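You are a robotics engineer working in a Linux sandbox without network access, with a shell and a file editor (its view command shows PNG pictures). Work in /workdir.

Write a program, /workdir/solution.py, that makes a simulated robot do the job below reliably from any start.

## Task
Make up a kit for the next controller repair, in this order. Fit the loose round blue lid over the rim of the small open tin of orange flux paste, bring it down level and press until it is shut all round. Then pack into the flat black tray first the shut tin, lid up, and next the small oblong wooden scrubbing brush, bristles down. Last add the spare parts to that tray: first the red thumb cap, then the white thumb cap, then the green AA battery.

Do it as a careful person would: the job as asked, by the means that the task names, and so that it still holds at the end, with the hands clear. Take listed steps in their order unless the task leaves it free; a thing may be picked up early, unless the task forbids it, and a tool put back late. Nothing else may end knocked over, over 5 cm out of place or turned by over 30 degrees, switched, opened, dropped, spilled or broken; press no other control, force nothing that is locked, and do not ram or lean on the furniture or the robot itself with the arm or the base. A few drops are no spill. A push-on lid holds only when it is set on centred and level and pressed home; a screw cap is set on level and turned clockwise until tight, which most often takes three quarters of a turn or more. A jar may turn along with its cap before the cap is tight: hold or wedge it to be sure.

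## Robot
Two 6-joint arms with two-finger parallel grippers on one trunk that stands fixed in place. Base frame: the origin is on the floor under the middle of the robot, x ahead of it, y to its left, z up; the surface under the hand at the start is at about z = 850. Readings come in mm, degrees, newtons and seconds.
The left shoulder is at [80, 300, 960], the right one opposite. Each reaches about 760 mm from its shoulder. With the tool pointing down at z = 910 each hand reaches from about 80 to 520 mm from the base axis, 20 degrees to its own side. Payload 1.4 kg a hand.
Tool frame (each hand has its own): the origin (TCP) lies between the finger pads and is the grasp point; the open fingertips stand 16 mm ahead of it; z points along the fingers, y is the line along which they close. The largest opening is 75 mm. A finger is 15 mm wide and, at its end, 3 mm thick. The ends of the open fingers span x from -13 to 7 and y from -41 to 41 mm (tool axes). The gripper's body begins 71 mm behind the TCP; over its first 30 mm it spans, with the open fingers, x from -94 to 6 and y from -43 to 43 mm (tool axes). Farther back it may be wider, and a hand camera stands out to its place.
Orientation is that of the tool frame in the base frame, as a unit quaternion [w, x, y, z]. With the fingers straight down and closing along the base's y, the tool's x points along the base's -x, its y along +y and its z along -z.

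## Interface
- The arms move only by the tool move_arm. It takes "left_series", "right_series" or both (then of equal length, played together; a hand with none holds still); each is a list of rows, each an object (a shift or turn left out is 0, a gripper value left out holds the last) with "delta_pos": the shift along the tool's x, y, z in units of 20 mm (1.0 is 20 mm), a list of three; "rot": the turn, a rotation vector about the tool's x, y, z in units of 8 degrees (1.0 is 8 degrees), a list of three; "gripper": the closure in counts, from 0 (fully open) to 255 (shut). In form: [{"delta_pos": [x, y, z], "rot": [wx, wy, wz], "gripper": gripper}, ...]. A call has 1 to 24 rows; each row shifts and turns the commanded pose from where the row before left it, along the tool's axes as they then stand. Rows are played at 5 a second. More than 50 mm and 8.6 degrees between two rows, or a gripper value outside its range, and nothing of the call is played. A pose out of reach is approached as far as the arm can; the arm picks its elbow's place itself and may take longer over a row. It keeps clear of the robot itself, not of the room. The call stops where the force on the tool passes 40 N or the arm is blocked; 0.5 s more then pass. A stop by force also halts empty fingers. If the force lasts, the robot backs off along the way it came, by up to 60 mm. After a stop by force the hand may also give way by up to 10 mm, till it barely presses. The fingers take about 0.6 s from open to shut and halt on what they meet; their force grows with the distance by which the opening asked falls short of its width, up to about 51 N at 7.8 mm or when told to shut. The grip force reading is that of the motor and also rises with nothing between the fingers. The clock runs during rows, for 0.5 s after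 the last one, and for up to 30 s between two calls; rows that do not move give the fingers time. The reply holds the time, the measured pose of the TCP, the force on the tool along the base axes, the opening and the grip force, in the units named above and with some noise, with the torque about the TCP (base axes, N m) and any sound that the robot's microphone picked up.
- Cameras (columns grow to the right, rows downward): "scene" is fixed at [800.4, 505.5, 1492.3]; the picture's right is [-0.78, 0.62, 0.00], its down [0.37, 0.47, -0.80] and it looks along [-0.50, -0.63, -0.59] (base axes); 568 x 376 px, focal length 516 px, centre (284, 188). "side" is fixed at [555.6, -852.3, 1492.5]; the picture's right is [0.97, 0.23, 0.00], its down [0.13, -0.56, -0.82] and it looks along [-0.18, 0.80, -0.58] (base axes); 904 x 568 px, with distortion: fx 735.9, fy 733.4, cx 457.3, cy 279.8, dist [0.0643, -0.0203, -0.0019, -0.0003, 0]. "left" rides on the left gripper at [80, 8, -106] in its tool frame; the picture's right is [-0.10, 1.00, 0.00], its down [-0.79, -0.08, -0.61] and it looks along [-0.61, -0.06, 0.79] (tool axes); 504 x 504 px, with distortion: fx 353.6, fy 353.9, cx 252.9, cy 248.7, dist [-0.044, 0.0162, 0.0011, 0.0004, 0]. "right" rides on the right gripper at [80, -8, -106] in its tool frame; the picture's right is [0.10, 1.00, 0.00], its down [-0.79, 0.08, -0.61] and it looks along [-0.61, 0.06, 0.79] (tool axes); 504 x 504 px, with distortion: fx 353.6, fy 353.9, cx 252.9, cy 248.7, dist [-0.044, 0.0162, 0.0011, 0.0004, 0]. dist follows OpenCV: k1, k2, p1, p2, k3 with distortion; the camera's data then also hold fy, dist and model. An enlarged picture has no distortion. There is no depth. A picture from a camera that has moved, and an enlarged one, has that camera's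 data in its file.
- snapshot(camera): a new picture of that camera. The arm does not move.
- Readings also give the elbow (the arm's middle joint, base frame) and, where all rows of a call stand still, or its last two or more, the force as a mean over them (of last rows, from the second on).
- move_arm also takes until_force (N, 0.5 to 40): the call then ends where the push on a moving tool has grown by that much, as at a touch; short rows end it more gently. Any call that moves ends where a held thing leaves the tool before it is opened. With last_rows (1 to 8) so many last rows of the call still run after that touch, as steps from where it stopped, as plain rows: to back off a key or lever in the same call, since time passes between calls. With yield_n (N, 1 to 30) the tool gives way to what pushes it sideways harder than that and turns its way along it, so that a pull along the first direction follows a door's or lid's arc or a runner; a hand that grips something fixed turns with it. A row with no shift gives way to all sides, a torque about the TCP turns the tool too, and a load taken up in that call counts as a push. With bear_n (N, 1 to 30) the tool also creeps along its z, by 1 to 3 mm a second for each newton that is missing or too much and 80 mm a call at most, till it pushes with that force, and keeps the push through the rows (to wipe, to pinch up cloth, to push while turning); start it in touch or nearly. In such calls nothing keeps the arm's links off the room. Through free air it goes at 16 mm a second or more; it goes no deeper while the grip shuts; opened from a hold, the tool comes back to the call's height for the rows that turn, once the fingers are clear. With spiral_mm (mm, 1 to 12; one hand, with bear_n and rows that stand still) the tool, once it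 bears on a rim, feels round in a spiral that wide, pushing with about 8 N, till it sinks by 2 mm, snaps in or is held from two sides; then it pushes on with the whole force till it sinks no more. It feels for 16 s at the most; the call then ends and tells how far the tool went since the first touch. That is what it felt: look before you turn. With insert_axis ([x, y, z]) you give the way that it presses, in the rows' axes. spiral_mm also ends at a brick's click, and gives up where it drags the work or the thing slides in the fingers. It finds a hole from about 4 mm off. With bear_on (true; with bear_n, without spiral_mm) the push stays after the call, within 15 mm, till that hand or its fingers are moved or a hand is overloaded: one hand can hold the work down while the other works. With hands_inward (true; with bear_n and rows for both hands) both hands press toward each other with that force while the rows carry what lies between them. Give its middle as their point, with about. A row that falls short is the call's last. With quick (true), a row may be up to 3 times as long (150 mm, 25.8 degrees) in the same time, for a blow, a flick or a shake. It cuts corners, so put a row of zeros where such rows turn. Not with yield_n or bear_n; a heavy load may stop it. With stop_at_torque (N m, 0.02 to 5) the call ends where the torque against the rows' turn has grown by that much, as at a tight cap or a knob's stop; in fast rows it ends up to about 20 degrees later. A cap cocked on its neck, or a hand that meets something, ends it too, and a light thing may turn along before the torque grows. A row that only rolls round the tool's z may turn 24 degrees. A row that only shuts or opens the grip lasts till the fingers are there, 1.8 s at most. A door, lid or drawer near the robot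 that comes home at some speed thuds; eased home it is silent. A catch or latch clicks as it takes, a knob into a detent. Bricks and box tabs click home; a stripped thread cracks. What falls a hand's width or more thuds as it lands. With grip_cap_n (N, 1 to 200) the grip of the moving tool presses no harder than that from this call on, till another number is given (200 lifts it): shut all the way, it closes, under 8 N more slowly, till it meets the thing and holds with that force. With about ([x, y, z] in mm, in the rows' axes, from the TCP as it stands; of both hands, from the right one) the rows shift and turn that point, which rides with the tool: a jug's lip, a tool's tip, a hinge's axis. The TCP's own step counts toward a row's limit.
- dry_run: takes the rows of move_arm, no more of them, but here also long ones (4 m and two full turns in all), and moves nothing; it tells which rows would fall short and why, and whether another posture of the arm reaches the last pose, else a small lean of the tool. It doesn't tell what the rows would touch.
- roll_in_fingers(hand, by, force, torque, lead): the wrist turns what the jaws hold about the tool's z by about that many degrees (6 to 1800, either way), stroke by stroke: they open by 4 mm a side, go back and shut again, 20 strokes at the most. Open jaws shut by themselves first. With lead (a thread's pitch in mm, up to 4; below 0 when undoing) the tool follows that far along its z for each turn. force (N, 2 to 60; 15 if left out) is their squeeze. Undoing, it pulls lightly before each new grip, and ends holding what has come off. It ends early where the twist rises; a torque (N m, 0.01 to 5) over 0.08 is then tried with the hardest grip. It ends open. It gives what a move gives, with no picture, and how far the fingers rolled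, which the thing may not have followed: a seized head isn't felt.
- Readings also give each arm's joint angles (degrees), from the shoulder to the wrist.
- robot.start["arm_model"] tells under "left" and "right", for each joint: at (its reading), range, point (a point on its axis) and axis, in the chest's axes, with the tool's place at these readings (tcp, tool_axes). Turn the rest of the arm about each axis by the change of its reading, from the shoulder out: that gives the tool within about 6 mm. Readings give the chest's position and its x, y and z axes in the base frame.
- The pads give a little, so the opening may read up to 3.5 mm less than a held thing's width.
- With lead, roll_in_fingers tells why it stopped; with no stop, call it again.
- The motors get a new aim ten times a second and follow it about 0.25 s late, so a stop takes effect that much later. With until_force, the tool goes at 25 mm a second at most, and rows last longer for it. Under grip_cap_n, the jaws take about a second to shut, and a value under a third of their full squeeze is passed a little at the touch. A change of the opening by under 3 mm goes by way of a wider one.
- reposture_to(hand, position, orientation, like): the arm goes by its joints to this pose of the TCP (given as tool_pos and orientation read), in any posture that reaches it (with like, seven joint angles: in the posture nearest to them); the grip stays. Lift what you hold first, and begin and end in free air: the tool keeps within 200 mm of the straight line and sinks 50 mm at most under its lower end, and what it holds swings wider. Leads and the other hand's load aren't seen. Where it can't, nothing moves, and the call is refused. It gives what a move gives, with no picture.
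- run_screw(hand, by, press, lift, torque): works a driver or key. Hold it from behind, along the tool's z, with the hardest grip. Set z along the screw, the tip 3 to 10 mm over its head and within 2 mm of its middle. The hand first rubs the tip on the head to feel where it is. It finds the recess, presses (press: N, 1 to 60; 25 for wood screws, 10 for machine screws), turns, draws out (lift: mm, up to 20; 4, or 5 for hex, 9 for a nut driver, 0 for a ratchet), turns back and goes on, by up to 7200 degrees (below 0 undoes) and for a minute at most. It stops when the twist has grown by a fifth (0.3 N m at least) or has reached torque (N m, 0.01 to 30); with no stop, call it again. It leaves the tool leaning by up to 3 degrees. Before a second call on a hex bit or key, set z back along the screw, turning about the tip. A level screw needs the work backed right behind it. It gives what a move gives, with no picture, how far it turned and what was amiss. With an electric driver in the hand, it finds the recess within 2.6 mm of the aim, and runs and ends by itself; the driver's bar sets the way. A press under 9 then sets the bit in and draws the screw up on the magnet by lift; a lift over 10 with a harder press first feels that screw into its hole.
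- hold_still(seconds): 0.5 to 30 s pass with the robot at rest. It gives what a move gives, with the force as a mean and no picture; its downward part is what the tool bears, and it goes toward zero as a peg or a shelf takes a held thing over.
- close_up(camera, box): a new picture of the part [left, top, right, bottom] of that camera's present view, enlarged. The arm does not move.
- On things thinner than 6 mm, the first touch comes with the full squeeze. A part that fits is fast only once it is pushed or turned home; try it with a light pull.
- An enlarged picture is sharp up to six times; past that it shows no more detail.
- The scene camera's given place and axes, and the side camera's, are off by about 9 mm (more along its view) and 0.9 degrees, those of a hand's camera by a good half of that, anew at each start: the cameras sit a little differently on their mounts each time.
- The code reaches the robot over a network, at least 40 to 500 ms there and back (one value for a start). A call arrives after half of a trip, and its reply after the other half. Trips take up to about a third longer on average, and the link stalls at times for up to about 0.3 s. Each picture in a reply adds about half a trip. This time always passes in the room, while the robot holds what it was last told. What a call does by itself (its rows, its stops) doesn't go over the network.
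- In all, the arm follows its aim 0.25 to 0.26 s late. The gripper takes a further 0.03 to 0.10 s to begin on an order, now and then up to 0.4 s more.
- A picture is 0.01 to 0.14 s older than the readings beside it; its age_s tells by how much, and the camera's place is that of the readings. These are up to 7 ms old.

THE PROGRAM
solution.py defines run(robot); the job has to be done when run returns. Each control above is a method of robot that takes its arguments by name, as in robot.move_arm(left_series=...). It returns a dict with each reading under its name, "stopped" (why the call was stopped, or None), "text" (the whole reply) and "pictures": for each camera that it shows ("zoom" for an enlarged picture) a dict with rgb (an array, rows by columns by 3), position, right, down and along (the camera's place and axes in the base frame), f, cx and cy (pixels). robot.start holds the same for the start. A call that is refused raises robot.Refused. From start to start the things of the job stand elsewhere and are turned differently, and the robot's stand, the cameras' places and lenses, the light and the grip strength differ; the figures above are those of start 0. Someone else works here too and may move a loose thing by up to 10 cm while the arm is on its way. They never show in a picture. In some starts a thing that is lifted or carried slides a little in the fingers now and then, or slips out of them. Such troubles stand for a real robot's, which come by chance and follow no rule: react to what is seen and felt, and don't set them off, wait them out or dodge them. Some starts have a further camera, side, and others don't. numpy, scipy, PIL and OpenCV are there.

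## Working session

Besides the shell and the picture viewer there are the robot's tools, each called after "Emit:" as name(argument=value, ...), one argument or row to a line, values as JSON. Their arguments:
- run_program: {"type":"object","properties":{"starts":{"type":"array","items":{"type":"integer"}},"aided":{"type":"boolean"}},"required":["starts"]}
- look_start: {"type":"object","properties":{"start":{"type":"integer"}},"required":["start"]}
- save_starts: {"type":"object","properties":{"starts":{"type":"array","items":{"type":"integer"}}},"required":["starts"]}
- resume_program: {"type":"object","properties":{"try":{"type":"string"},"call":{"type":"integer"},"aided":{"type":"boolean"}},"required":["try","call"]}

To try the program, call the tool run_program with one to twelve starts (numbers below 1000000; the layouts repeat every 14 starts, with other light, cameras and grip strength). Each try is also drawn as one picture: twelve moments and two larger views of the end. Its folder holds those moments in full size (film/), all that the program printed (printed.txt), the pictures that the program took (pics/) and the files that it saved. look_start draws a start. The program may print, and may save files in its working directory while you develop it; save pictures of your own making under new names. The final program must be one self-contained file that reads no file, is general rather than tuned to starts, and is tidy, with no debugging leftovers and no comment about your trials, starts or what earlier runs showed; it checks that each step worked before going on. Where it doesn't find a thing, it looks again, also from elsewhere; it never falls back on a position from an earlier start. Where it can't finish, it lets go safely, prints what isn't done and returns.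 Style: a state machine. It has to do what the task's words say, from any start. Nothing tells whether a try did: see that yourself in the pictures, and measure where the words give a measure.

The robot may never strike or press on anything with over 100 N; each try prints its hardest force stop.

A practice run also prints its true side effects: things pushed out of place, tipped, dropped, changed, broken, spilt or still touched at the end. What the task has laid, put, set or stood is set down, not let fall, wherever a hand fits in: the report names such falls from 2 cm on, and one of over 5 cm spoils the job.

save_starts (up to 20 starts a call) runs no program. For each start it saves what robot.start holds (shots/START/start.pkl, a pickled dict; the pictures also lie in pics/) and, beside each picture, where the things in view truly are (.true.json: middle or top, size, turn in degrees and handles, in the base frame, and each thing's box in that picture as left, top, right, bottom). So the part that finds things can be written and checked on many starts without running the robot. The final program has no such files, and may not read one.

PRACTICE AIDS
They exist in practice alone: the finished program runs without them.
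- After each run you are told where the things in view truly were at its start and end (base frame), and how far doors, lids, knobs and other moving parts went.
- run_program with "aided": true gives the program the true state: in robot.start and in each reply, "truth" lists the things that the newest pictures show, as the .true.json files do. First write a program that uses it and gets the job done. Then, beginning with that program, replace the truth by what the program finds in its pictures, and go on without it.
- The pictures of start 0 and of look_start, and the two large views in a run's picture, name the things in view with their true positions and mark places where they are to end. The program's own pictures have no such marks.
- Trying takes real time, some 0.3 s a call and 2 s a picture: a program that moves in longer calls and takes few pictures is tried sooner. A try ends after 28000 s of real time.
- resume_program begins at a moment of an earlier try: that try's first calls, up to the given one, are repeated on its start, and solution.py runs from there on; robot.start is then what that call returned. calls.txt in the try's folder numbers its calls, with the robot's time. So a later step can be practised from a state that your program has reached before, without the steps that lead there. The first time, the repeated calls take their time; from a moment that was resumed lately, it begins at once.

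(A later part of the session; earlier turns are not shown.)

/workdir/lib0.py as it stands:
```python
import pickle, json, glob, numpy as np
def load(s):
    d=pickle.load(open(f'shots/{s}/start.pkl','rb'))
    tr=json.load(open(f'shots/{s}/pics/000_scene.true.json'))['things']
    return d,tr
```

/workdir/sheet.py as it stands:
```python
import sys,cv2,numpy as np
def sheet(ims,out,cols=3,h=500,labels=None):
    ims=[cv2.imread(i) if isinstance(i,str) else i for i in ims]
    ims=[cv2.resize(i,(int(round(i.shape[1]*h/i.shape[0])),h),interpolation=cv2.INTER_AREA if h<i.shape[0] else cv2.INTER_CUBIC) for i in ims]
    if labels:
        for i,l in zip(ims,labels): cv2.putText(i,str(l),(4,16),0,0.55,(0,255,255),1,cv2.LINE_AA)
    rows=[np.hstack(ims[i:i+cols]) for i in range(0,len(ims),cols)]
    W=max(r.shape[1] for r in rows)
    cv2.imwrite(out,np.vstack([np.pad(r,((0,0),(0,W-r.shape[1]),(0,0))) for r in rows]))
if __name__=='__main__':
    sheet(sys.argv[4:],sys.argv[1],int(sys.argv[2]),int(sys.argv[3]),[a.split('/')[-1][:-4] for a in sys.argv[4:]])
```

Emit:
run_program(
  starts=[40,41,42,43,44,45,46,47,48,49,50,51],
)

```text
start 40: the program ran to its end; ended at 426 s after 247 calls; force stops 0; side effects: none; picture: runs/021_start40/film.png
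truly, at the start (base frame, mm): flux tin middle [495.0, -203.0, 859.0], turned -27.0 degrees; board tray top [640.0, -2.0, 852.0], turned 85.0 degrees; board brush middle [687.0, -161.0, 867.0], turned -163.0 degrees; spare thumb cap middle [569.0, 208.0, 859.0], turned 171.0 degrees; spare thumb cap middle [391.0, 55.0, 859.0], turned -154.0 degrees; aa battery middle [372.0, 179.0, 857.0], turned 143.0 degrees; flux tin lid middle [470.0, -110.0, 854.0], turned -90.0 degrees; sponge middle [650.0, 220.0, 866.0]; insulating tape middle [470.0, -40.0, 859.0], turned -90.0 degrees; rubber stamp middle [665.0, 385.0, 889.0], turned -90.0 degrees; repair ticket middle [637.0, 500.0, 850.0], turned -90.0 degrees; new joystick module middle [746.0, 210.0, 863.0], turned -90.0 degrees; new joystick module middle [746.0, 172.0, 863.0], turned -90.0 degrees; scrap tray middle [770.0, 300.0, 867.0], turned -90.0 degrees; worn joystick module middle [773.0, 283.0, 863.0], turned -50.0 degrees; worn joystick module middle [773.0, 322.0, 863.0], turned -90.0 degrees
truly, at the end (base frame, mm): flux tin middle [597.0, 2.0, 861.0], turned -12.0 degrees; board tray top [640.0, -2.0, 852.0], turned 85.0 degrees; board brush middle [654.0, -42.0, 869.0], turned -159.0 degrees; spare thumb cap middle [587.0, 54.0, 861.0], turned 140.0 degrees; spare thumb cap middle [573.0, -55.0, 861.0], turned -159.0 degrees; aa battery middle [656.0, 52.0, 859.0], turned 157.0 degrees; repair ticket middle [637.0, 500.0, 850.0], turned -90.0 degrees; rubber stamp middle [665.0, 385.0, 889.0], turned -90.0 degrees; tweezers middle [691.0, -618.0, 853.0], turned -90.0 degrees
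truly, parts that move: flux remover spray trigger turns from 0 (shut) to 20 (open) degrees: -0 at the start, -0 to -0 on the way, -0 at the end; ultrasonic cleaner start button slides from 0 (shut) to 2 (open) mm: -0 at the start, -0 to -0 on the way, -0 at the end
The kit is made up.

start 41: the program ran to its end; ended at 562 s after 344 calls; force stops 0; side effects: none; picture: runs/021_start41/film.png
truly, at the start (base frame, mm): flux tin middle [453.0, -303.0, 859.0], turned -139.0 degrees; board tray top [620.0, -20.0, 852.0], turned -90.0 degrees; board brush middle [744.0, -189.0, 867.0], turned 10.0 degrees; spare thumb cap middle [560.0, 186.0, 859.0], turned -152.0 degrees; spare thumb cap middle [416.0, 121.0, 859.0], turned 100.0 degrees; aa battery middle [354.0, 115.0, 857.0], turned -71.0 degrees; rubber stamp middle [665.0, 335.0, 889.0], turned -90.0 degrees; sponge middle [650.0, 170.0, 866.0]; repair ticket middle [637.0, 450.0, 850.0], turned -90.0 degrees; ink pad middle [750.0, 445.0, 858.0], turned -90.0 degrees; new joystick module middle [746.0, 160.0, 863.0], turned -90.0 degrees; scrap tray middle [770.0, 250.0, 867.0], turned -90.0 degrees; worn joystick module middle [773.0, 272.0, 863.0], turned -90.0 degrees; worn joystick module middle [773.0, 233.0, 863.0], turned -50.0 degrees; board tray middle [620.0, -20.0, 856.0], turned -90.0 degrees; new joystick module middle [746.0, 122.0, 863.0], turned -90.0 degrees
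truly, at the end (base frame, mm): flux tin middle [574.0, -31.0, 861.0], turned -111.0 degrees; board tray top [620.0, -20.0, 852.0], turned -90.0 degrees; board brush middle [647.0, -52.0, 869.0], turned 38.0 degrees; spare thumb cap middle [561.0, 35.0, 861.0], turned 176.0 degrees; spare thumb cap middle [568.0, -89.0, 861.0], turned 101.0 degrees; aa battery middle [621.0, 37.0, 859.0], turned -27.0 degrees; repair ticket middle [637.0, 450.0, 850.0], turned -90.0 degrees; rubber stamp middle [665.0, 335.0, 889.0], turned -90.0 degrees; insulating tape middle [470.0, -90.0, 859.0], turned -90.0 degrees; tweezers middle [691.0, -668.0, 853.0], turned -90.0 degrees
truly, parts that move: flux remover spray trigger turns from 0 (shut) to 20 (open) degrees: -0 at the start, -0 to -0 on the way, -0 at the end; ultrasonic cleaner start button slides from 0 (shut) to 2 (open) mm: -0 at the start, -0 to -0 on the way, -0 at the end
The kit is made up.

start 42: the program ran to its end; ended at 419 s after 238 calls; force stops 0; side effects: none; picture: runs/021_start42/film.png
truly, at the start (base frame, mm): flux tin middle [450.0, -295.0, 859.0], turned -56.0 degrees; board tray top [570.0, -20.0, 852.0], turned -90.0 degrees; board brush middle [559.0, -334.0, 867.0], turned 6.0 degrees; spare thumb cap middle [464.0, 147.0, 859.0], turned -167.0 degrees; spare thumb cap middle [382.0, 129.0, 859.0], turned -121.0 degrees; aa battery middle [308.0, 100.0, 857.0], turned -125.0 degrees; rubber stamp middle [615.0, 335.0, 889.0], turned -90.0 degrees; sponge middle [600.0, 170.0, 866.0]; repair ticket middle [587.0, 450.0, 850.0], turned -90.0 degrees; ink pad middle [700.0, 445.0, 858.0], turned -90.0 degrees; scrap tray middle [720.0, 250.0, 867.0], turned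 -90.0 degrees; worn joystick module middle [723.0, 272.0, 863.0], turned -90.0 degrees; new joystick module middle [696.0, 160.0, 863.0], turned -90.0 degrees; worn joystick module middle [723.0, 233.0, 863.0], turned -50.0 degrees; new joystick module middle [696.0, 122.0, 863.0], turned -90.0 degrees; board tray middle [570.0, -20.0, 856.0], turned -90.0 degrees
truly, at the end (base frame, mm): flux tin middle [525.0, -32.0, 861.0], turned -29.0 degrees; board tray top [570.0, -20.0, 852.0], turned -90.0 degrees; board brush middle [592.0, -62.0, 869.0], turned 24.0 degrees; spare thumb cap middle [552.0, 23.0, 861.0], turned -159.0 degrees; spare thumb cap middle [509.0, 26.0, 861.0], turned -142.0 degrees; aa battery middle [598.0, -7.0, 859.0], turned -151.0 degrees; repair ticket middle [587.0, 450.0, 850.0], turned -90.0 degrees; rubber stamp middle [615.0, 335.0, 889.0], turned -90.0 degrees; ink pad middle [700.0, 445.0, 858.0], turned -90.0 degrees; tweezers middle [641.0, -668.0, 853.0], turned -90.0 degrees; tweezers leg middle [646.0, -670.0, 853.0], turned to -0.0 degrees (shut 0.0, open 4.0); pry tool middle [666.0, -655.0, 852.0], turned -94.0 degrees; insulating tape middle [420.0, -90.0, 859.0], turned -90.0 degrees; sponge middle [600.0, 170.0, 866.0]
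truly, parts that move: flux remover spray trigger turns from 0 (shut) to 20 (open) degrees: -0 at the start, -0 to -0 on the way, -0 at the end; tweezers leg turns from 0 (shut) to 4 (open) degrees: -0 at the start, -0 to -0 on the way, -0 at the end
The kit is made up.

start 43: the program ran to its end; ended at 394 s after 237 calls; force stops 0; side effects: none; picture: runs/021_start43/film.png
truly, at the start (base frame, mm): flux tin middle [519.0, -337.0, 859.0], turned -62.0 degrees; board tray top [620.0, -70.0, 852.0], turned -90.0 degrees; board brush middle [690.0, -353.0, 867.0], turned -41.0 degrees; spare thumb cap middle [512.0, 68.0, 859.0], turned -49.0 degrees; spare thumb cap middle [450.0, 26.0, 859.0], turned 134.0 degrees; aa battery middle [352.0, -54.0, 857.0], turned -126.0 degrees; repair ticket middle [637.0, 400.0, 850.0], turned -90.0 degrees; rubber stamp middle [665.0, 285.0, 889.0], turned -90.0 degrees; sponge middle [650.0, 120.0, 866.0]; ink pad middle [750.0, 395.0, 858.0], turned -90.0 degrees; worn joystick module middle [773.0, 222.0, 863.0], turned -90.0 degrees; scrap tray middle [770.0, 200.0, 867.0], turned -90.0 degrees; worn joystick module middle [773.0, 183.0, 863.0], turned -50.0 degrees; new joystick module middle [746.0, 110.0, 863.0], turned -90.0 degrees; flux tin lid middle [470.0, -210.0, 854.0], turned -90.0 degrees; new joystick module middle [746.0, 72.0, 863.0], turned -90.0 degrees
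truly, at the end (base frame, mm): flux tin middle [575.0, -80.0, 861.0], turned -36.0 degrees; board tray top [620.0, -70.0, 852.0], turned -90.0 degrees; board brush middle [639.0, -12.0, 869.0], turned 10.0 degrees; spare thumb cap middle [559.0, -16.0, 861.0], turned -63.0 degrees; spare thumb cap middle [632.0, -81.0, 861.0], turned 113.0 degrees; aa battery middle [637.0, -130.0, 859.0], turned -163.0 degrees; repair ticket middle [637.0, 400.0, 850.0], turned -90.0 degrees; insulating tape middle [470.0, -140.0, 859.0], turned -90.0 degrees; rubber stamp middle [665.0, 285.0, 889.0], turned -90.0 degrees
truly, parts that move: tweezers leg turns from 0 (shut) to 4 (open) degrees: -0 at the start, -0 to -0 on the way, -0 at the end; flux remover spray trigger turns from 0 (shut) to 20 (open) degrees: -0 at the start, -0 to -0 on the way, -0 at the end; battery charger right release latch turns from 0 (shut) to 12 (open) degrees: -0 at the start, -0 to -0 on the way, -0 at the end
The kit is made up.

start 44: the program ran to its end; ended at 689 s after 369 calls; force stops 0; side effects: none; picture: runs/021_start44/film.png
truly, at the start (base frame, mm): flux tin middle [454.0, -277.0, 859.0], turned -33.0 degrees; board tray top [570.0, 30.0, 852.0], turned -90.0 degrees; board brush middle [555.0, -193.0, 867.0], turned 11.0 degrees; spare thumb cap middle [458.0, 177.0, 859.0], turned 23.0 degrees; spare thumb cap middle [309.0, 148.0, 859.0], turned -167.0 degrees; aa battery middle [359.0, 50.0, 857.0], turned 176.0 degrees; sponge middle [600.0, 220.0, 866.0]; rubber stamp middle [615.0, 385.0, 889.0], turned -90.0 degrees; repair ticket middle [587.0, 500.0, 850.0], turned -90.0 degrees; new joystick module middle [696.0, 210.0, 863.0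], turned -90.0 degrees; scrap tray middle [720.0, 300.0, 867.0], turned -90.0 degrees; board tray middle [570.0, 30.0, 856.0], turned -90.0 degrees; worn joystick module middle [723.0, 283.0, 863.0], turned -50.0 degrees; worn joystick module middle [723.0, 322.0, 863.0], turned -90.0 degrees; new joystick module middle [696.0, 172.0, 863.0], turned -90.0 degrees; ink pad middle [700.0, 495.0, 858.0], turned -90.0 degrees
truly, at the end (base frame, mm): flux tin middle [492.0, 101.0, 861.0], turned 8.0 degrees; board tray top [560.0, 55.0, 852.0], turned -87.0 degrees; board brush middle [519.0, -17.0, 869.0], turned 3.0 degrees; spare thumb cap middle [458.0, 177.0, 859.0], turned 23.0 degrees; spare thumb cap middle [309.0, 148.0, 859.0], turned -167.0 degrees; aa battery middle [359.0, 50.0, 857.0], turned 176.0 degrees; repair ticket middle [587.0, 500.0, 850.0], turned -90.0 degrees; rubber stamp middle [615.0, 385.0, 889.0], turned -90.0 degrees; tweezers middle [641.0, -618.0, 853.0], turned -90.0 degrees; ink pad middle [700.0, 495.0, 858.0], turned -90.0 degrees; sponge middle [615.0, 252.0, 866.0]; tweezers leg middle [646.0, -620.0, 853.0], turned to -0.0 degrees (shut 0.0, open 4.0); pry tool middle [666.0, -605.0, 852.0], turned -94.0 degrees; flux tin lid middle [492.0, 101.0, 869.0], turned -101.0 degrees
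truly, parts that move: flux remover spray trigger turns from 0 (shut) to 20 (open) degrees: -0 at the start, -0 to -0 on the way, -0 at the end; ultrasonic cleaner start button slides from 0 (shut) to 2 (open) mm: -0 at the start, -0 to -0 on the way, -0 at the end; tweezers leg turns from 0 (shut) to 4 (open) degrees: -0 at the start, -0 to -0 on the way, -0 at the end
CARRY: the right arm was stopped: stopped in row 9 (right hand): the held thing left the tool; the commanded pose is now the measured one
CARRY: the tray is not to be seen
Not done: pack the brush, pack the red thumb cap, pack the white thumb cap, pack the battery

start 45: the program ran to its end; ended at 472 s after 258 calls; force stops 0; side effects: none; picture: runs/021_start45/film.png
truly, at the start (base frame, mm): flux tin middle [512.0, -178.0, 859.0], turned 131.0 degrees; board tray top [570.0, -20.0, 852.0], turned -90.0 degrees; board brush middle [510.0, -286.0, 867.0], turned 7.0 degrees; spare thumb cap middle [458.0, 118.0, 859.0], turned -40.0 degrees; spare thumb cap middle [368.0, 77.0, 859.0], turned 70.0 degrees; aa battery middle [371.0, 19.0, 857.0], turned -139.0 degrees; flux tin lid middle [420.0, -160.0, 854.0], turned -90.0 degrees; insulating tape middle [420.0, -90.0, 859.0], turned -90.0 degrees; rubber stamp middle [615.0, 335.0, 889.0], turned -90.0 degrees; sponge middle [600.0, 170.0, 866.0]; repair ticket middle [587.0, 450.0, 850.0], turned -90.0 degrees; ink pad middle [700.0, 445.0, 858.0], turned -90.0 degrees; scrap tray middle [720.0, 250.0, 867.0], turned -90.0 degrees; worn joystick module middle [723.0, 272.0, 863.0], turned -90.0 degrees; new joystick module middle [696.0, 160.0, 863.0], turned -90.0 degrees; worn joystick module middle [723.0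, 233.0, 863.0], turned -50.0 degrees
truly, at the end (base frame, mm): flux tin middle [524.0, -53.0, 861.0], turned 144.0 degrees; board tray top [570.0, -20.0, 852.0], turned -90.0 degrees; board brush middle [590.0, 0.0, 869.0], turned 29.0 degrees; spare thumb cap middle [558.0, 36.0, 861.0], turned -72.0 degrees; spare thumb cap middle [509.0, 29.0, 861.0], turned 75.0 degrees; aa battery middle [594.0, -51.0, 859.0], turned -156.0 degrees; repair ticket middle [587.0, 450.0, 850.0], turned -90.0 degrees; rubber stamp middle [615.0, 335.0, 889.0], turned -90.0 degrees; ink pad middle [700.0, 445.0, 858.0], turned -90.0 degrees; tweezers middle [641.0, -668.0, 853.0], turned -90.0 degrees; tweezers leg middle [646.0, -670.0, 853.0], turned to -0.0 degrees (shut 0.0, open 4.0); insulating tape middle [420.0, -90.0, 859.0], turned -90.0 degrees; pry tool middle [666.0, -655.0, 852.0], turned -94.0 degrees; sponge middle [600.0, 170.0, 866.0]
truly, parts that move: tweezers leg turns from 0 (shut) to 4 (open) degrees: -0 at the start, -0 to -0 on the way, -0 at the end; flux remover spray trigger turns from 0 (shut) to 20 (open) degrees: -0 at the start, -0 to -0 on the way, -0 at the end
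The kit is made up.

start 46: the program ran to its end; ended at 508 s after 256 calls; force stops 0; side effects: none; picture: runs/021_start46/film.png
truly, at the start (base frame, mm): flux tin middle [477.0, -274.0, 859.0], turned 25.0 degrees; board tray top [620.0, -20.0, 852.0], turned -90.0 degrees; board brush middle [659.0, -245.0, 867.0], turned 143.0 degrees; spare thumb cap middle [494.0, 144.0, 859.0], turned -91.0 degrees; spare thumb cap middle [438.0, 111.0, 859.0], turned 124.0 degrees; aa battery middle [393.0, 39.0, 857.0], turned -154.0 degrees; rubber stamp middle [665.0, 335.0, 889.0], turned -90.0 degrees; sponge middle [650.0, 170.0, 866.0]; repair ticket middle [637.0, 450.0, 850.0], turned -90.0 degrees; ink pad middle [750.0, 445.0, 858.0], turned -90.0 degrees; new joystick module middle [746.0, 160.0, 863.0], turned -90.0 degrees; scrap tray middle [770.0, 250.0, 867.0], turned -90.0 degrees; worn joystick module middle [773.0, 272.0, 863.0], turned -90.0 degrees; worn joystick module middle [773.0, 233.0, 863.0], turned -50.0 degrees; board tray middle [620.0, -20.0, 856.0], turned -90.0 degrees; new joystick module middle [746.0, 122.0, 863.0], turned -90.0 degrees
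truly, at the end (base frame, mm): flux tin middle [573.0, -39.0, 861.0], turned 46.0 degrees; board tray top [620.0, -20.0, 852.0], turned -90.0 degrees; board brush middle [617.0, 25.0, 869.0], turned -166.0 degrees; spare thumb cap middle [641.0, -30.0, 861.0], turned -111.0 degrees; spare thumb cap middle [550.0, 24.0, 861.0], turned 117.0 degrees; aa battery middle [648.0, -70.0, 859.0], turned -145.0 degrees; repair ticket middle [637.0, 450.0, 850.0], turned -90.0 degrees; rubber stamp middle [665.0, 335.0, 889.0], turned -90.0 degrees; insulating tape middle [470.0, -90.0, 859.0], turned -90.0 degrees
truly, parts that move: flux remover spray trigger turns from 0 (shut) to 20 (open) degrees: -0 at the start, -0 to -0 on the way, -0 at the end; ultrasonic cleaner start button slides from 0 (shut) to 2 (open) mm: -0 at the start, -0 to -0 on the way, -0 at the end
The kit is made up.

start 47: the program ran to its end; ended at 511 s after 304 calls; force stops 0; side effects: none; picture: runs/021_start47/film.png
truly, at the start (base frame, mm): flux tin middle [541.0, -320.0, 859.0], turned 152.0 degrees; board tray top [610.0, -3.0, 852.0], turned 2.0 degrees; board brush middle [697.0, -262.0, 867.0], turned 19.0 degrees; spare thumb cap middle [562.0, 125.0, 859.0], turned -149.0 degrees; spare thumb cap middle [450.0, 86.0, 859.0], turned -87.0 degrees; aa battery middle [474.0, -3.0, 857.0], turned 144.0 degrees; rubber stamp middle [665.0, 335.0, 889.0], turned -90.0 degrees; sponge middle [650.0, 170.0, 866.0]; repair ticket middle [637.0, 450.0, 850.0], turned -90.0 degrees; ink pad middle [750.0, 445.0, 858.0], turned -90.0 degrees; board tray middle [610.0, -3.0, 856.0], turned 2.0 degrees; new joystick module middle [746.0, 160.0, 863.0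], turned -90.0 degrees; scrap tray middle [770.0, 250.0, 867.0], turned -90.0 degrees; worn joystick module middle [773.0, 272.0, 863.0], turned -90.0 degrees; new joystick module middle [746.0, 122.0, 863.0], turned -90.0 degrees; tweezers middle [691.0, -668.0, 853.0], turned -90.0 degrees
truly, at the end (base frame, mm): flux tin middle [596.0, -1.0, 861.0], turned -175.0 degrees; board tray top [610.0, -3.0, 852.0], turned 2.0 degrees; board brush middle [629.0, -58.0, 869.0], turned 8.0 degrees; spare thumb cap middle [552.0, 3.0, 861.0], turned -138.0 degrees; spare thumb cap middle [555.0, -56.0, 861.0], turned -121.0 degrees; aa battery middle [632.0, 55.0, 859.0], turned 156.0 degrees; repair ticket middle [637.0, 450.0, 850.0], turned -90.0 degrees; rubber stamp middle [665.0, 335.0, 889.0], turned -90.0 degrees; insulating tape middle [470.0, -90.0, 859.0], turned -90.0 degrees; tweezers middle [691.0, -668.0, 853.0], turned -90.0 degrees; ink pad middle [750.0, 445.0, 858.0], turned -90.0 degrees
truly, parts that move: tweezers leg turns from 0 (shut) to 4 (open) degrees: -0 at the start, -0 to -0 on the way, -0 at the end; flux remover spray trigger turns from 0 (shut) to 20 (open) degrees: -0 at the start, -0 to -0 on the way, -0 at the end
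The kit is made up.

start 48: the program ran to its end; ended at 417 s after 249 calls; force stops 0; side effects: none; picture: runs/021_start48/film.png
truly, at the start (base frame, mm): flux tin middle [514.0, -219.0, 859.0], turned -99.0 degrees; board tray top [562.0, 18.0, 852.0], turned 1.0 degrees; board brush middle [696.0, -133.0, 867.0], turned -23.0 degrees; spare thumb cap middle [465.0, 186.0, 859.0], turned 24.0 degrees; spare thumb cap middle [392.0, 154.0, 859.0], turned 153.0 degrees; aa battery middle [322.0, 61.0, 857.0], turned -56.0 degrees; flux tin lid middle [420.0, -110.0, 854.0], turned -90.0 degrees; sponge middle [600.0, 220.0, 866.0]; rubber stamp middle [615.0, 385.0, 889.0], turned -90.0 degrees; insulating tape middle [420.0, -40.0, 859.0], turned -90.0 degrees; repair ticket middle [587.0, 500.0, 850.0], turned -90.0 degrees; new joystick module middle [696.0, 210.0, 863.0], turned -90.0 degrees; scrap tray middle [720.0, 300.0, 867.0], turned -90.0 degrees; new joystick module middle [696.0, 172.0, 863.0], turned -90.0 degrees; worn joystick module middle [723.0, 283.0, 863.0], turned -50.0 degrees; worn joystick module middle [723.0, 322.0, 863.0], turned -90.0 degrees
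truly, at the end (base frame, mm): flux tin middle [526.0, 32.0, 861.0], turned -74.0 degrees; board tray top [561.0, 14.0, 852.0], turned 1.0 degrees; board brush middle [587.0, -27.0, 869.0], turned 30.0 degrees; spare thumb cap middle [502.0, 74.0, 861.0], turned -4.0 degrees; spare thumb cap middle [507.0, -26.0, 861.0], turned 147.0 degrees; aa battery middle [578.0, 76.0, 859.0], turned -24.0 degrees; repair ticket middle [587.0, 500.0, 850.0], turned -90.0 degrees; rubber stamp middle [615.0, 385.0, 889.0], turned -90.0 degrees; tweezers middle [641.0, -618.0, 853.0], turned -90.0 degrees; tweezers leg middle [646.0, -620.0, 853.0], turned to -0.0 degrees (shut 0.0, open 4.0); ink pad middle [700.0, 495.0, 858.0], turned -90.0 degrees; pry tool middle [666.0, -605.0, 852.0], turned -94.0 degrees; sponge middle [600.0, 220.0, 866.0]
truly, parts that move: tweezers leg turns from 0 (shut) to 4 (open) degrees: -0 at the start, -0 to -0 on the way, -0 at the end; flux remover spray trigger turns from 0 (shut) to 20 (open) degrees: -0 at the start, -0 to -0 on the way, -0 at the end; battery charger left release latch turns from 0 (shut) to 12 (open) degrees: -0 at the start, -0 to -0 on the way, -0 at the end; ultrasonic cleaner start button slides from 0 (shut) to 2 (open) mm: -0 at the start, -0 to -0 on the way, -0 at the end
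The kit is made up.

start 49: the program ran to its end; ended at 525 s after 294 calls; force stops 0; side effects: none; picture: runs/021_start49/film.png
truly, at the start (base frame, mm): flux tin middle [458.0, -204.0, 859.0], turned 44.0 degrees; board tray top [620.0, 30.0, 852.0], turned -90.0 degrees; board brush middle [561.0, -241.0, 867.0], turned 91.0 degrees; spare thumb cap middle [483.0, 181.0, 859.0], turned 72.0 degrees; spare thumb cap middle [399.0, 106.0, 859.0], turned -49.0 degrees; aa battery middle [466.0, 100.0, 857.0], turned -146.0 degrees; flux tin lid middle [470.0, -110.0, 854.0], turned -90.0 degrees; sponge middle [650.0, 220.0, 866.0]; insulating tape middle [470.0, -40.0, 859.0], turned -90.0 degrees; rubber stamp middle [665.0, 385.0, 889.0], turned -90.0 degrees; repair ticket middle [637.0, 500.0, 850.0], turned -90.0 degrees; board tray middle [620.0, 30.0, 856.0], turned -90.0 degrees; new joystick module middle [746.0, 210.0, 863.0], turned -90.0 degrees; new joystick module middle [746.0, 172.0, 863.0], turned -90.0 degrees; scrap tray middle [770.0, 300.0, 867.0], turned -90.0 degrees; worn joystick module middle [773.0, 283.0, 863.0], turned -50.0 degrees
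truly, at the end (base frame, mm): flux tin middle [618.0, 66.0, 861.0], turned 91.0 degrees; board tray top [621.0, 31.0, 852.0], turned -90.0 degrees; board brush middle [614.0, -4.0, 869.0], turned 28.0 degrees; spare thumb cap middle [548.0, 77.0, 861.0], turned 77.0 degrees; spare thumb cap middle [683.0, 91.0, 861.0], turned -54.0 degrees; aa battery middle [574.0, 29.0, 859.0], turned 151.0 degrees; repair ticket middle [637.0, 500.0, 850.0], turned -90.0 degrees; rubber stamp middle [665.0, 385.0, 889.0], turned -90.0 degrees; tweezers middle [691.0, -618.0, 853.0], turned -90.0 degrees; ink pad middle [750.0, 495.0, 858.0], turned -90.0 degrees; tweezers leg middle [696.0, -620.0, 853.0], turned to -0.0 degrees (shut 0.0, open 4.0)
truly, parts that move: tweezers leg turns from 0 (shut) to 4 (open) degrees: -0 at the start, -0 to -0 on the way, -0 at the end; flux remover spray trigger turns from 0 (shut) to 20 (open) degrees: -0 at the start, -0 to -0 on the way, -0 at the end
CARRY: the right arm was stopped: stopped in row 13 (right hand): the held thing left the tool; the commanded pose is now the measured one
GRASP: the left arm was stopped: stopped in row 7 (left hand): the held thing left the tool; the commanded pose is now the measured one
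The kit is made up.

start 50: the program ran to its end; ended at 403 s after 249 calls; force stops 0; side effects: none; picture: runs/021_start50/film.png
truly, at the start (base frame, mm): flux tin middle [514.0, -327.0, 859.0], turned 174.0 degrees; board tray top [620.0, -70.0, 852.0], turned -90.0 degrees; board brush middle [723.0, -351.0, 867.0], turned -129.0 degrees; spare thumb cap middle [576.0, 135.0, 859.0], turned 137.0 degrees; spare thumb cap middle [350.0, 24.0, 859.0], turned 150.0 degrees; aa battery middle [474.0, -70.0, 857.0], turned 31.0 degrees; repair ticket middle [637.0, 400.0, 850.0], turned -90.0 degrees; rubber stamp middle [665.0, 285.0, 889.0], turned -90.0 degrees; sponge middle [650.0, 120.0, 866.0]; ink pad middle [750.0, 395.0, 858.0], turned -90.0 degrees; worn joystick module middle [773.0, 222.0, 863.0], turned -90.0 degrees; scrap tray middle [770.0, 200.0, 867.0], turned -90.0 degrees; worn joystick module middle [773.0, 183.0, 863.0], turned -50.0 degrees; new joystick module middle [746.0, 110.0, 863.0], turned -90.0 degrees; flux tin lid middle [470.0, -210.0, 854.0], turned -90.0 degrees; new joystick module middle [746.0, 72.0, 863.0], turned -90.0 degrees
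truly, at the end (base frame, mm): flux tin middle [575.0, -81.0, 861.0], turned -156.0 degrees; board tray top [620.0, -70.0, 852.0], turned -90.0 degrees; board brush middle [662.0, -36.0, 869.0], turned -126.0 degrees; spare thumb cap middle [556.0, -16.0, 861.0], turned 115.0 degrees; spare thumb cap middle [616.0, -129.0, 861.0], turned 139.0 degrees; aa battery middle [606.0, -28.0, 859.0], turned 27.0 degrees; repair ticket middle [637.0, 400.0, 850.0], turned -90.0 degrees; insulating tape middle [470.0, -140.0, 859.0], turned -90.0 degrees; rubber stamp middle [665.0, 285.0, 889.0], turned -90.0 degrees
truly, parts that move: tweezers leg turns from 0 (shut) to 4 (open) degrees: -0 at the start, -0 to -0 on the way, -0 at the end; flux remover spray trigger turns from 0 (shut) to 20 (open) degrees: -0 at the start, -0 to -0 on the way, -0 at the end; battery charger right release latch turns from 0 (shut) to 12 (open) degrees: -0 at the start, -0 to -0 on the way, -0 at the end
The kit is made up.

start 51: the program ran to its end; ended at 502 s after 296 calls; force stops 0; side effects: none; picture: runs/021_start51/film.png
truly, at the start (base frame, mm): flux tin middle [520.0, -378.0, 859.0], turned -118.0 degrees; board tray top [651.0, -106.0, 852.0], turned -95.0 degrees; board brush middle [698.0, -350.0, 867.0], turned -156.0 degrees; spare thumb cap middle [477.0, 152.0, 859.0], turned -156.0 degrees; spare thumb cap middle [347.0, 62.0, 859.0], turned -164.0 degrees; aa battery middle [386.0, 12.0, 857.0], turned 172.0 degrees; repair ticket middle [637.0, 400.0, 850.0], turned -90.0 degrees; rubber stamp middle [665.0, 285.0, 889.0], turned -90.0 degrees; sponge middle [650.0, 120.0, 866.0]; ink pad middle [750.0, 395.0, 858.0], turned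 -90.0 degrees; worn joystick module middle [773.0, 222.0, 863.0], turned -90.0 degrees; scrap tray middle [770.0, 200.0, 867.0], turned -90.0 degrees; worn joystick module middle [773.0, 183.0, 863.0], turned -50.0 degrees; new joystick module middle [746.0, 110.0, 863.0], turned -90.0 degrees; flux tin lid middle [470.0, -210.0, 854.0], turned -90.0 degrees; new joystick module middle [746.0, 72.0, 863.0], turned -90.0 degrees
truly, at the end (base frame, mm): flux tin middle [603.0, -134.0, 861.0], turned -92.0 degrees; board tray top [651.0, -106.0, 852.0], turned -95.0 degrees; board brush middle [672.0, -142.0, 869.0], turned -136.0 degrees; spare thumb cap middle [604.0, -55.0, 861.0], turned -175.0 degrees; spare thumb cap middle [648.0, -59.0, 861.0], turned 170.0 degrees; aa battery middle [666.0, -97.0, 859.0], turned -161.0 degrees; repair ticket middle [637.0, 400.0, 850.0], turned -90.0 degrees; insulating tape middle [470.0, -140.0, 859.0], turned -90.0 degrees; rubber stamp middle [665.0, 285.0, 889.0], turned -90.0 degrees
truly, parts that move: tweezers leg turns from 0 (shut) to 4 (open) degrees: -0 at the start, -0 to -0 on the way, -0 at the end; flux remover spray trigger turns from 0 (shut) to 20 (open) degrees: -0 at the start, -0 to -0 on the way, -0 at the end; battery charger right release latch turns from 0 (shut) to 12 (open) degrees: -0 at the start, -0 to -0 on the way, -0 at the end; ultrasonic cleaner start button slides from 0 (shut) to 2 (open) mm: -0 at the start, -0 to -0 on the way, -0 at the end
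The kit is made up.
```

View /workdir/runs/021_start44/film.png

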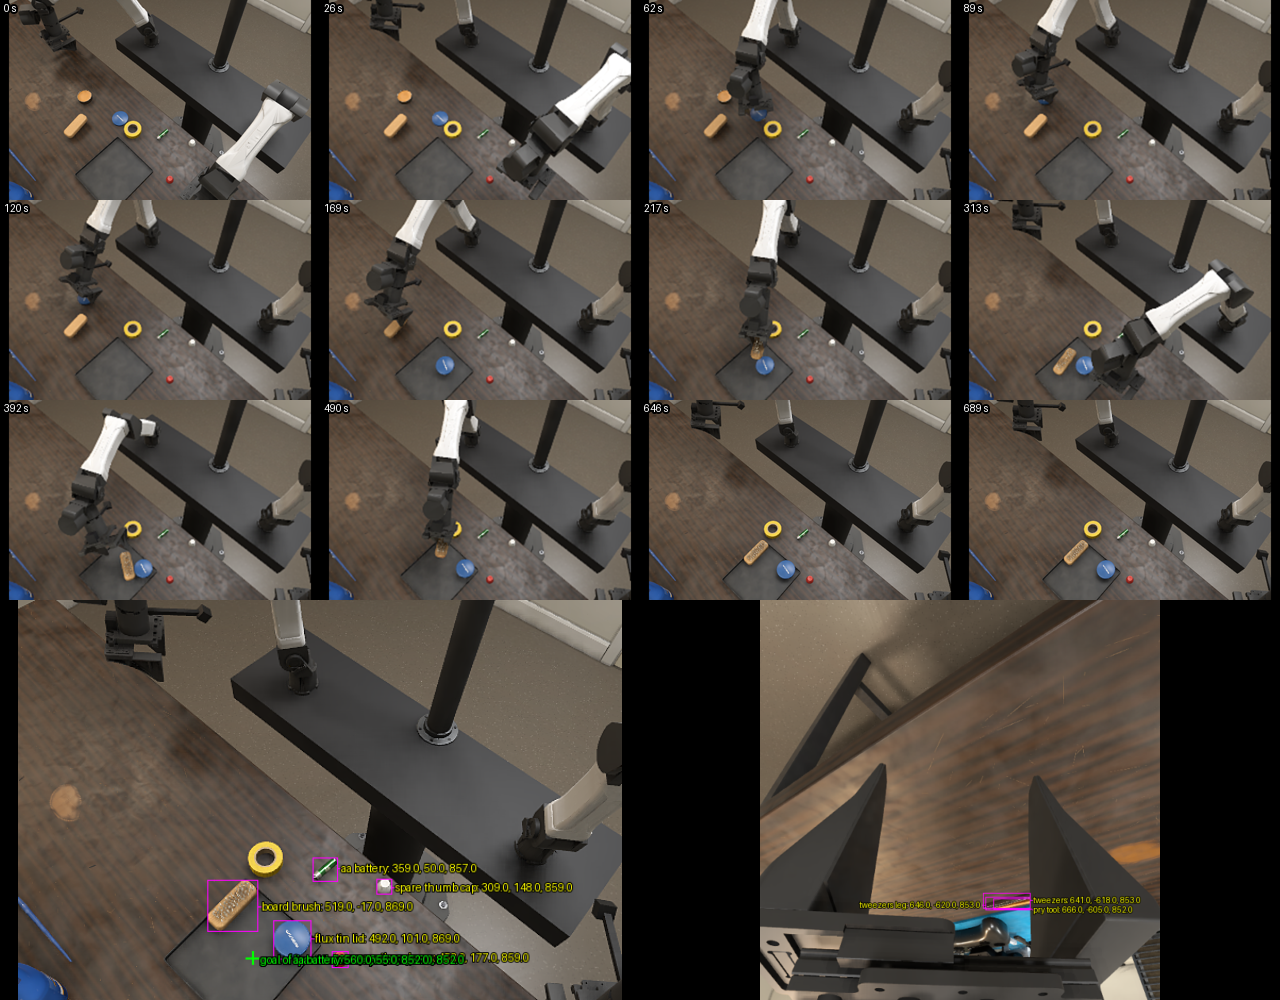

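```bash
cd /workdir && ls runs/021_start44 runs/021_start44/film && ls runs/021_start44/pics | grep png | tr '\n' ' ' && cut -c1-170 runs/021_start44/calls.txt | sed -n 1,12p; cat pv.py; cat rp.py
```

```text
runs/021_start44:
calls.txt
film
film.png
pics
printed.txt
solution.py

runs/021_start44/film:
00_0s.png
01_26s.png
02_62s.png
03_89s.png
04_120s.png
05_169s.png
06_217s.png
07_313s.png
08_392s.png
09_490s.png
10_646s.png
11_689s.png
000_left.png 000_right.png 000_scene.png 000_side.png 006_side.png 007_scene.png 011_left.png 017_right.png 018_zoom.png 020_right.png 021_zoom.png 025_right.png 026_zoom.png 034_right.png 035_zoom.png 042_zoom.png 044_zoom.png 047_zoom.png 048_right.png 049_zoom.png 052_zoom.png 053_zoom.png 066_zoom.png 075_right.png 076_zoom.png 078_right.png 079_zoom.png 083_right.png 084_zoom.png 091_zoom.png 095_zoom.png 097_right.png 100_right.png 103_zoom.png 113_right.png 114_zoom.png 117_right.png 118_zoom.png 120_right.png 121_zoom.png 131_zoom.png 134_zoom.png 140_right.png 141_zoom.png 144_right.png 145_zoom.png 152_zoom.png 155_zoom.png 159_right.png 161_zoom.png 173_right.png 174_zoom.png 178_right.png 179_zoom.png 181_right.png 182_zoom.png 191_zoom.png 194_zoom.png 196_right.png 200_zoom.png 211_right.png 212_zoom.png 222_left.png 223_zoom.png 232_right.png 233_zoom.png 234_zoom.png 245_left.png 246_zoom.png 248_left.png 249_zoom.png 254_right.png 255_zoom.png 259_right.png 260_zoom.png 266_right.png 267_zoom.png 276_zoom.png 279_zoom.png 285_right.png 287_zoom.png 299_right.png 300_zoom.png 303_right.png 304_zoom.png 310_zoom.png 313_zoom.png 316_right.png 318_zoom.png 327_right.png 328_zoom.png 336_left.png 337_zoom.png 342_left.png 343_zoom.png 349_right.png 350_zoom.png 358_left.png 359_zoom.png 361_left.png 362_zoom.png 369_zoom.png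 372_zoom.png 377_left.png 381_zoom.png 395_side.png 396_scene.png 400_left.png 402_left.png 403_zoom.png 408_right.png 409_zoom.png 1 1.8 s move_arm
2 5.0 s move_arm
3 6.8 s move_arm
4 9.9 s move_arm
5 9.9 s snapshot
6 10.1 s snapshot
7 17.1 s move_arm
8 20.9 s move_arm
9 21.0 s snapshot
10 25.9 s move_arm
11 29.6 s move_arm
12 34.2 s move_arm
# pv.py cols h run:call,call-call run:...
from dev import *
ims=[];lab=[]
for a in sys.argv[3:]:
    run,cs=a.split(':'); st,L=loadrun(run)
    for c in cs.split(','):
        lo,hi=(c.split('-')*2)[:2]
        for i in range(int(lo),min(int(hi),len(L))+1):
            for n,p in L[i-1][2]['pictures'].items(): ims.append(p['rgb'][...,::-1].copy()); lab.append(f"{run.split('start')[1]}:{i}")
sheet(ims,'v/a.png',int(sys.argv[1]),int(sys.argv[2]),lab)
# rp.py RUN... : replay a run with the present sources; dump the calibrated views
from dev import *
import dev,copy
from multiprocessing import Pool
class Fake:
    class Refused(Exception): pass
    def __init__(s,run): s.start,s.L=loadrun(run); s.i=0; s.T={}; s.take(s.start)
    def take(s,r):
        tr=r.get('truth',[]); caps=[t for t in tr if t['name']=='spare thumb cap']
        if len(caps)==2: s.T['red thumb cap'],s.T['white thumb cap']=caps
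        elif caps and 'red thumb cap' in s.T: s.T[min(('red thumb cap','white thumb cap'),key=lambda k:norm(np.subtract(s.T[k]['centre'],caps[0]['centre'])))]=caps[0]
        for t in tr:
            for k in {'flux tin':['open tin'],'flux tin lid':['blue lid','shut tin'],'insulating tape':['tape roll'],'board brush':['brush'],'aa battery':['battery'],'board tray':['tray']}.get(t['name'],[]): s.T[k]=t
    def __getattr__(s,name):
        def call(**k):
            isgrip=lambda k:'grip_cap_n' in k
            if name=='move_arm' and not isgrip(k):
                if s.i>=len(s.L) or s.L[s.i][0]!='move_arm' or isgrip(s.L[s.i][1]): return s.last
            else:
                while s.L[s.i][0]=='move_arm' and not isgrip(s.L[s.i][1]) or name!='close_up' and s.L[s.i][0]=='close_up': s.i+=1
            n,kk,r=s.L[s.i]; s.i+=1
            assert n==name,(s.i,n,name)
            if n=='move_arm': s.last=r
            s.take(r); return r
        return call
def one(run):
    R=Fake(run); out=[]; dev.note=lambda *a:None
    job=Job(R); ctx=[]
    take=Arm.take
    def take2(self,picture):
        v=take(self,picture)
        f=sys._getframe(); names=[]
        while f: names.append((f.f_code.co_name,f.f_locals)); f=f.f_back
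        who,loc=next((n,l) for n,l in names if n in('see','see_tray','examine','check_load'))
        st=[l['state'].name for n,l in names if n=='run' and 'state' in l][0]
        th=loc.get('thing') or self.load
        out.append(dict(run=run,call=R.i,who=who,state=st,side=self.side,pic={k:x for k,x in picture.items() if k!='rgb'},pose=v.pose,hand=self.pose,opening=self.opening,
            thing=th and th.name,guess=loc.get('guess'),load=self.load and self.load.name,load_pose=self.load and self.load_pose,truth=dict(R.T),
            poses={t.name:p for t,p in job.bench.poses.items()},tray=job.bench.tray))
        return v
    Arm.take=take2
    try: job.run()
    except Exception as e: print(run,'stopped',repr(e))
    Arm.take=take
    os.makedirs('views',exist_ok=True); pickle.dump(out,open(f'views/{run}.pkl','wb')); return run,R.i,len(R.L),len(out)
if __name__=='__main__':
    runs=[os.path.basename(d) for a in sys.argv[1:] for d in sorted(glob.glob(f'runs/{a}*'))]
    with Pool(2) as p:
        for r in p.imap(one,runs): print(r)
```

```bash
cd /workdir && cat dev.py && cat > pw.py <<'E'
# pw.py cols h rundir n1 n2-n3 ... : sheet of pictures by file number
from dev import *
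ims=[];lab=[]
d=sys.argv[3]
for c in sys.argv[4:]:
    lo,hi=(c.split('-')*2)[:2]
    for f in sorted(glob.glob(f'runs/{d}/pics/*.png')):
        n=int(os.path.basename(f).split('_')[0])
        if int(lo)<=n<=int(hi): ims.append(cv2.imread(f)); lab.append(os.path.basename(f)[:-4])
sheet(ims,'v/a.png',int(sys.argv[1]),int(sys.argv[2]),lab)
E
python3 pw.py 5 300 021_start44 120-182
```

```text
import glob,pickle,os,sys
os.environ['OMP_NUM_THREADS']='1'
exec(compile(''.join(open(f).read() for f in sorted(glob.glob('/workdir/src/[a-y]_*.py'))),'prog','exec'))
np.set_printoptions(suppress=True,linewidth=200,precision=1)
from sheet import sheet
from lib0 import load
def picpose(p): return frame(p['position']-850*UP,Rotation.from_matrix(np.array([p['right'],p['down'],p['along']]).T).as_matrix())
def truths(tr):
    T={};caps=[RED_CAP,WHITE_CAP]
    for t in tr:
        k={'flux tin':TIN,'flux tin lid':LID,'insulating tape':TAPE,'board brush':BRUSH,'aa battery':BATTERY}.get(t['name'])
        if t['name']=='spare thumb cap' and caps: k=caps.pop(0)
        if t['name']=='board tray' and 'top' in t: T['tray']=level_frame(*t['top'][:2],0,t['yaw'])
        if k: T[k]=level_frame(*t['centre'][:2],t['foot_top_z'][0]-850,t['yaw'])
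    return T
def note(*a): print(' '.join(f'{x:.2f}' if isinstance(x, (float, np.floating)) else str(x) for x in a))
def place_of(p): return np.r_[p[:3, 3], yaw_of(p)]
def tru(*a): return ''
def draw(view,thing=None,pose=None):
    im=np.clip(view.rgb[...,::-1],0,255).astype(np.uint8).copy()
    cs=cv2.findContours(np.uint8(view.hidden>0),cv2.RETR_LIST,cv2.CHAIN_APPROX_SIMPLE)[0]; cv2.drawContours(im,cs,-1,(255,0,255),1)
    if pose is not None:
        for u in view.project(carry(pose,outline(thing,view,pose)[0])): cv2.circle(im,tuple(np.round(u).astype(int).tolist()),2,(0,255,0),-1)
    return im
def loadrun(run):
    st,L=pickle.load(open(f'/workdir/runs/{run}/log.pkl','rb'))
    F=sorted((f for f in glob.glob(f'/workdir/runs/{run}/pics/*.png') if not os.path.basename(f).startswith('000_')),key=lambda f:int(os.path.basename(f).split('_')[0]))
    F=iter(F)
    for n,k,r in L:
        if isinstance(r,dict):
            for c,p in r['pictures'].items(): p['file']=next(F); p['rgb']=cv2.imread(p['file'])[...,::-1].copy()
    return st,L
def scatter(x,y,xl,yl,title='',n=300):
    im=np.full((n,n,3),255,np.uint8); f=lambda a,b:(int((a-xl[0])/(xl[1]-xl[0])*n),int(n-(b-yl[0])/(yl[1]-yl[0])*n))
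    for g in np.arange(-3,3.1,.5): cv2.line(im,f(xl[0],g),f(xl[1],g),(120,)*3 if g==0 else (220,)*3)
    cv2.line(im,f(0,yl[0]),f(0,yl[1]),(120,)*3); cv2.rectangle(im,(0,0),(n-1,n-1),(0,0,0))
    for i,(a,b) in enumerate(zip(x,y)): cv2.circle(im,f(a,b),2,(int(255-255*i/len(x)),0,int(255*i/len(x))),-1)
    cv2.putText(im,title,(4,14),0,.45,(0,0,0),1,cv2.LINE_AA); return im
BYNAME={t.name:t for t in (LID,TIN,TAPE,*PACKING_ORDER)}
def records(*prefixes): return [r for a in prefixes for f in sorted(glob.glob(f'/workdir/views/{a}*.pkl')) for r in pickle.load(open(f,'rb'))]
def view_of(r):
    v=View(dict(r['pic'],rgb=cv2.imread(r['pic']['file'])[...,::-1]),r['pose'])
    for finger in both_fingers(np.vstack([FINGER_OUTLINE,[[6,45,-72],[6,0,-72],[-60,0,-72]]]),r['opening']): v.hide(carry(r['hand'],finger),0.5)
    if r['load'] and r['who']!='check_load': v.hide(carry(r['load_pose'],BYNAME[r['load']].points),1.0)
    return v
def label(r): return f"{r['run'][1:3]}.{r['run'].split('start')[1]}:{r['call']}"
import collections
_LOG=[(0,0,collections.defaultdict(int))]
```

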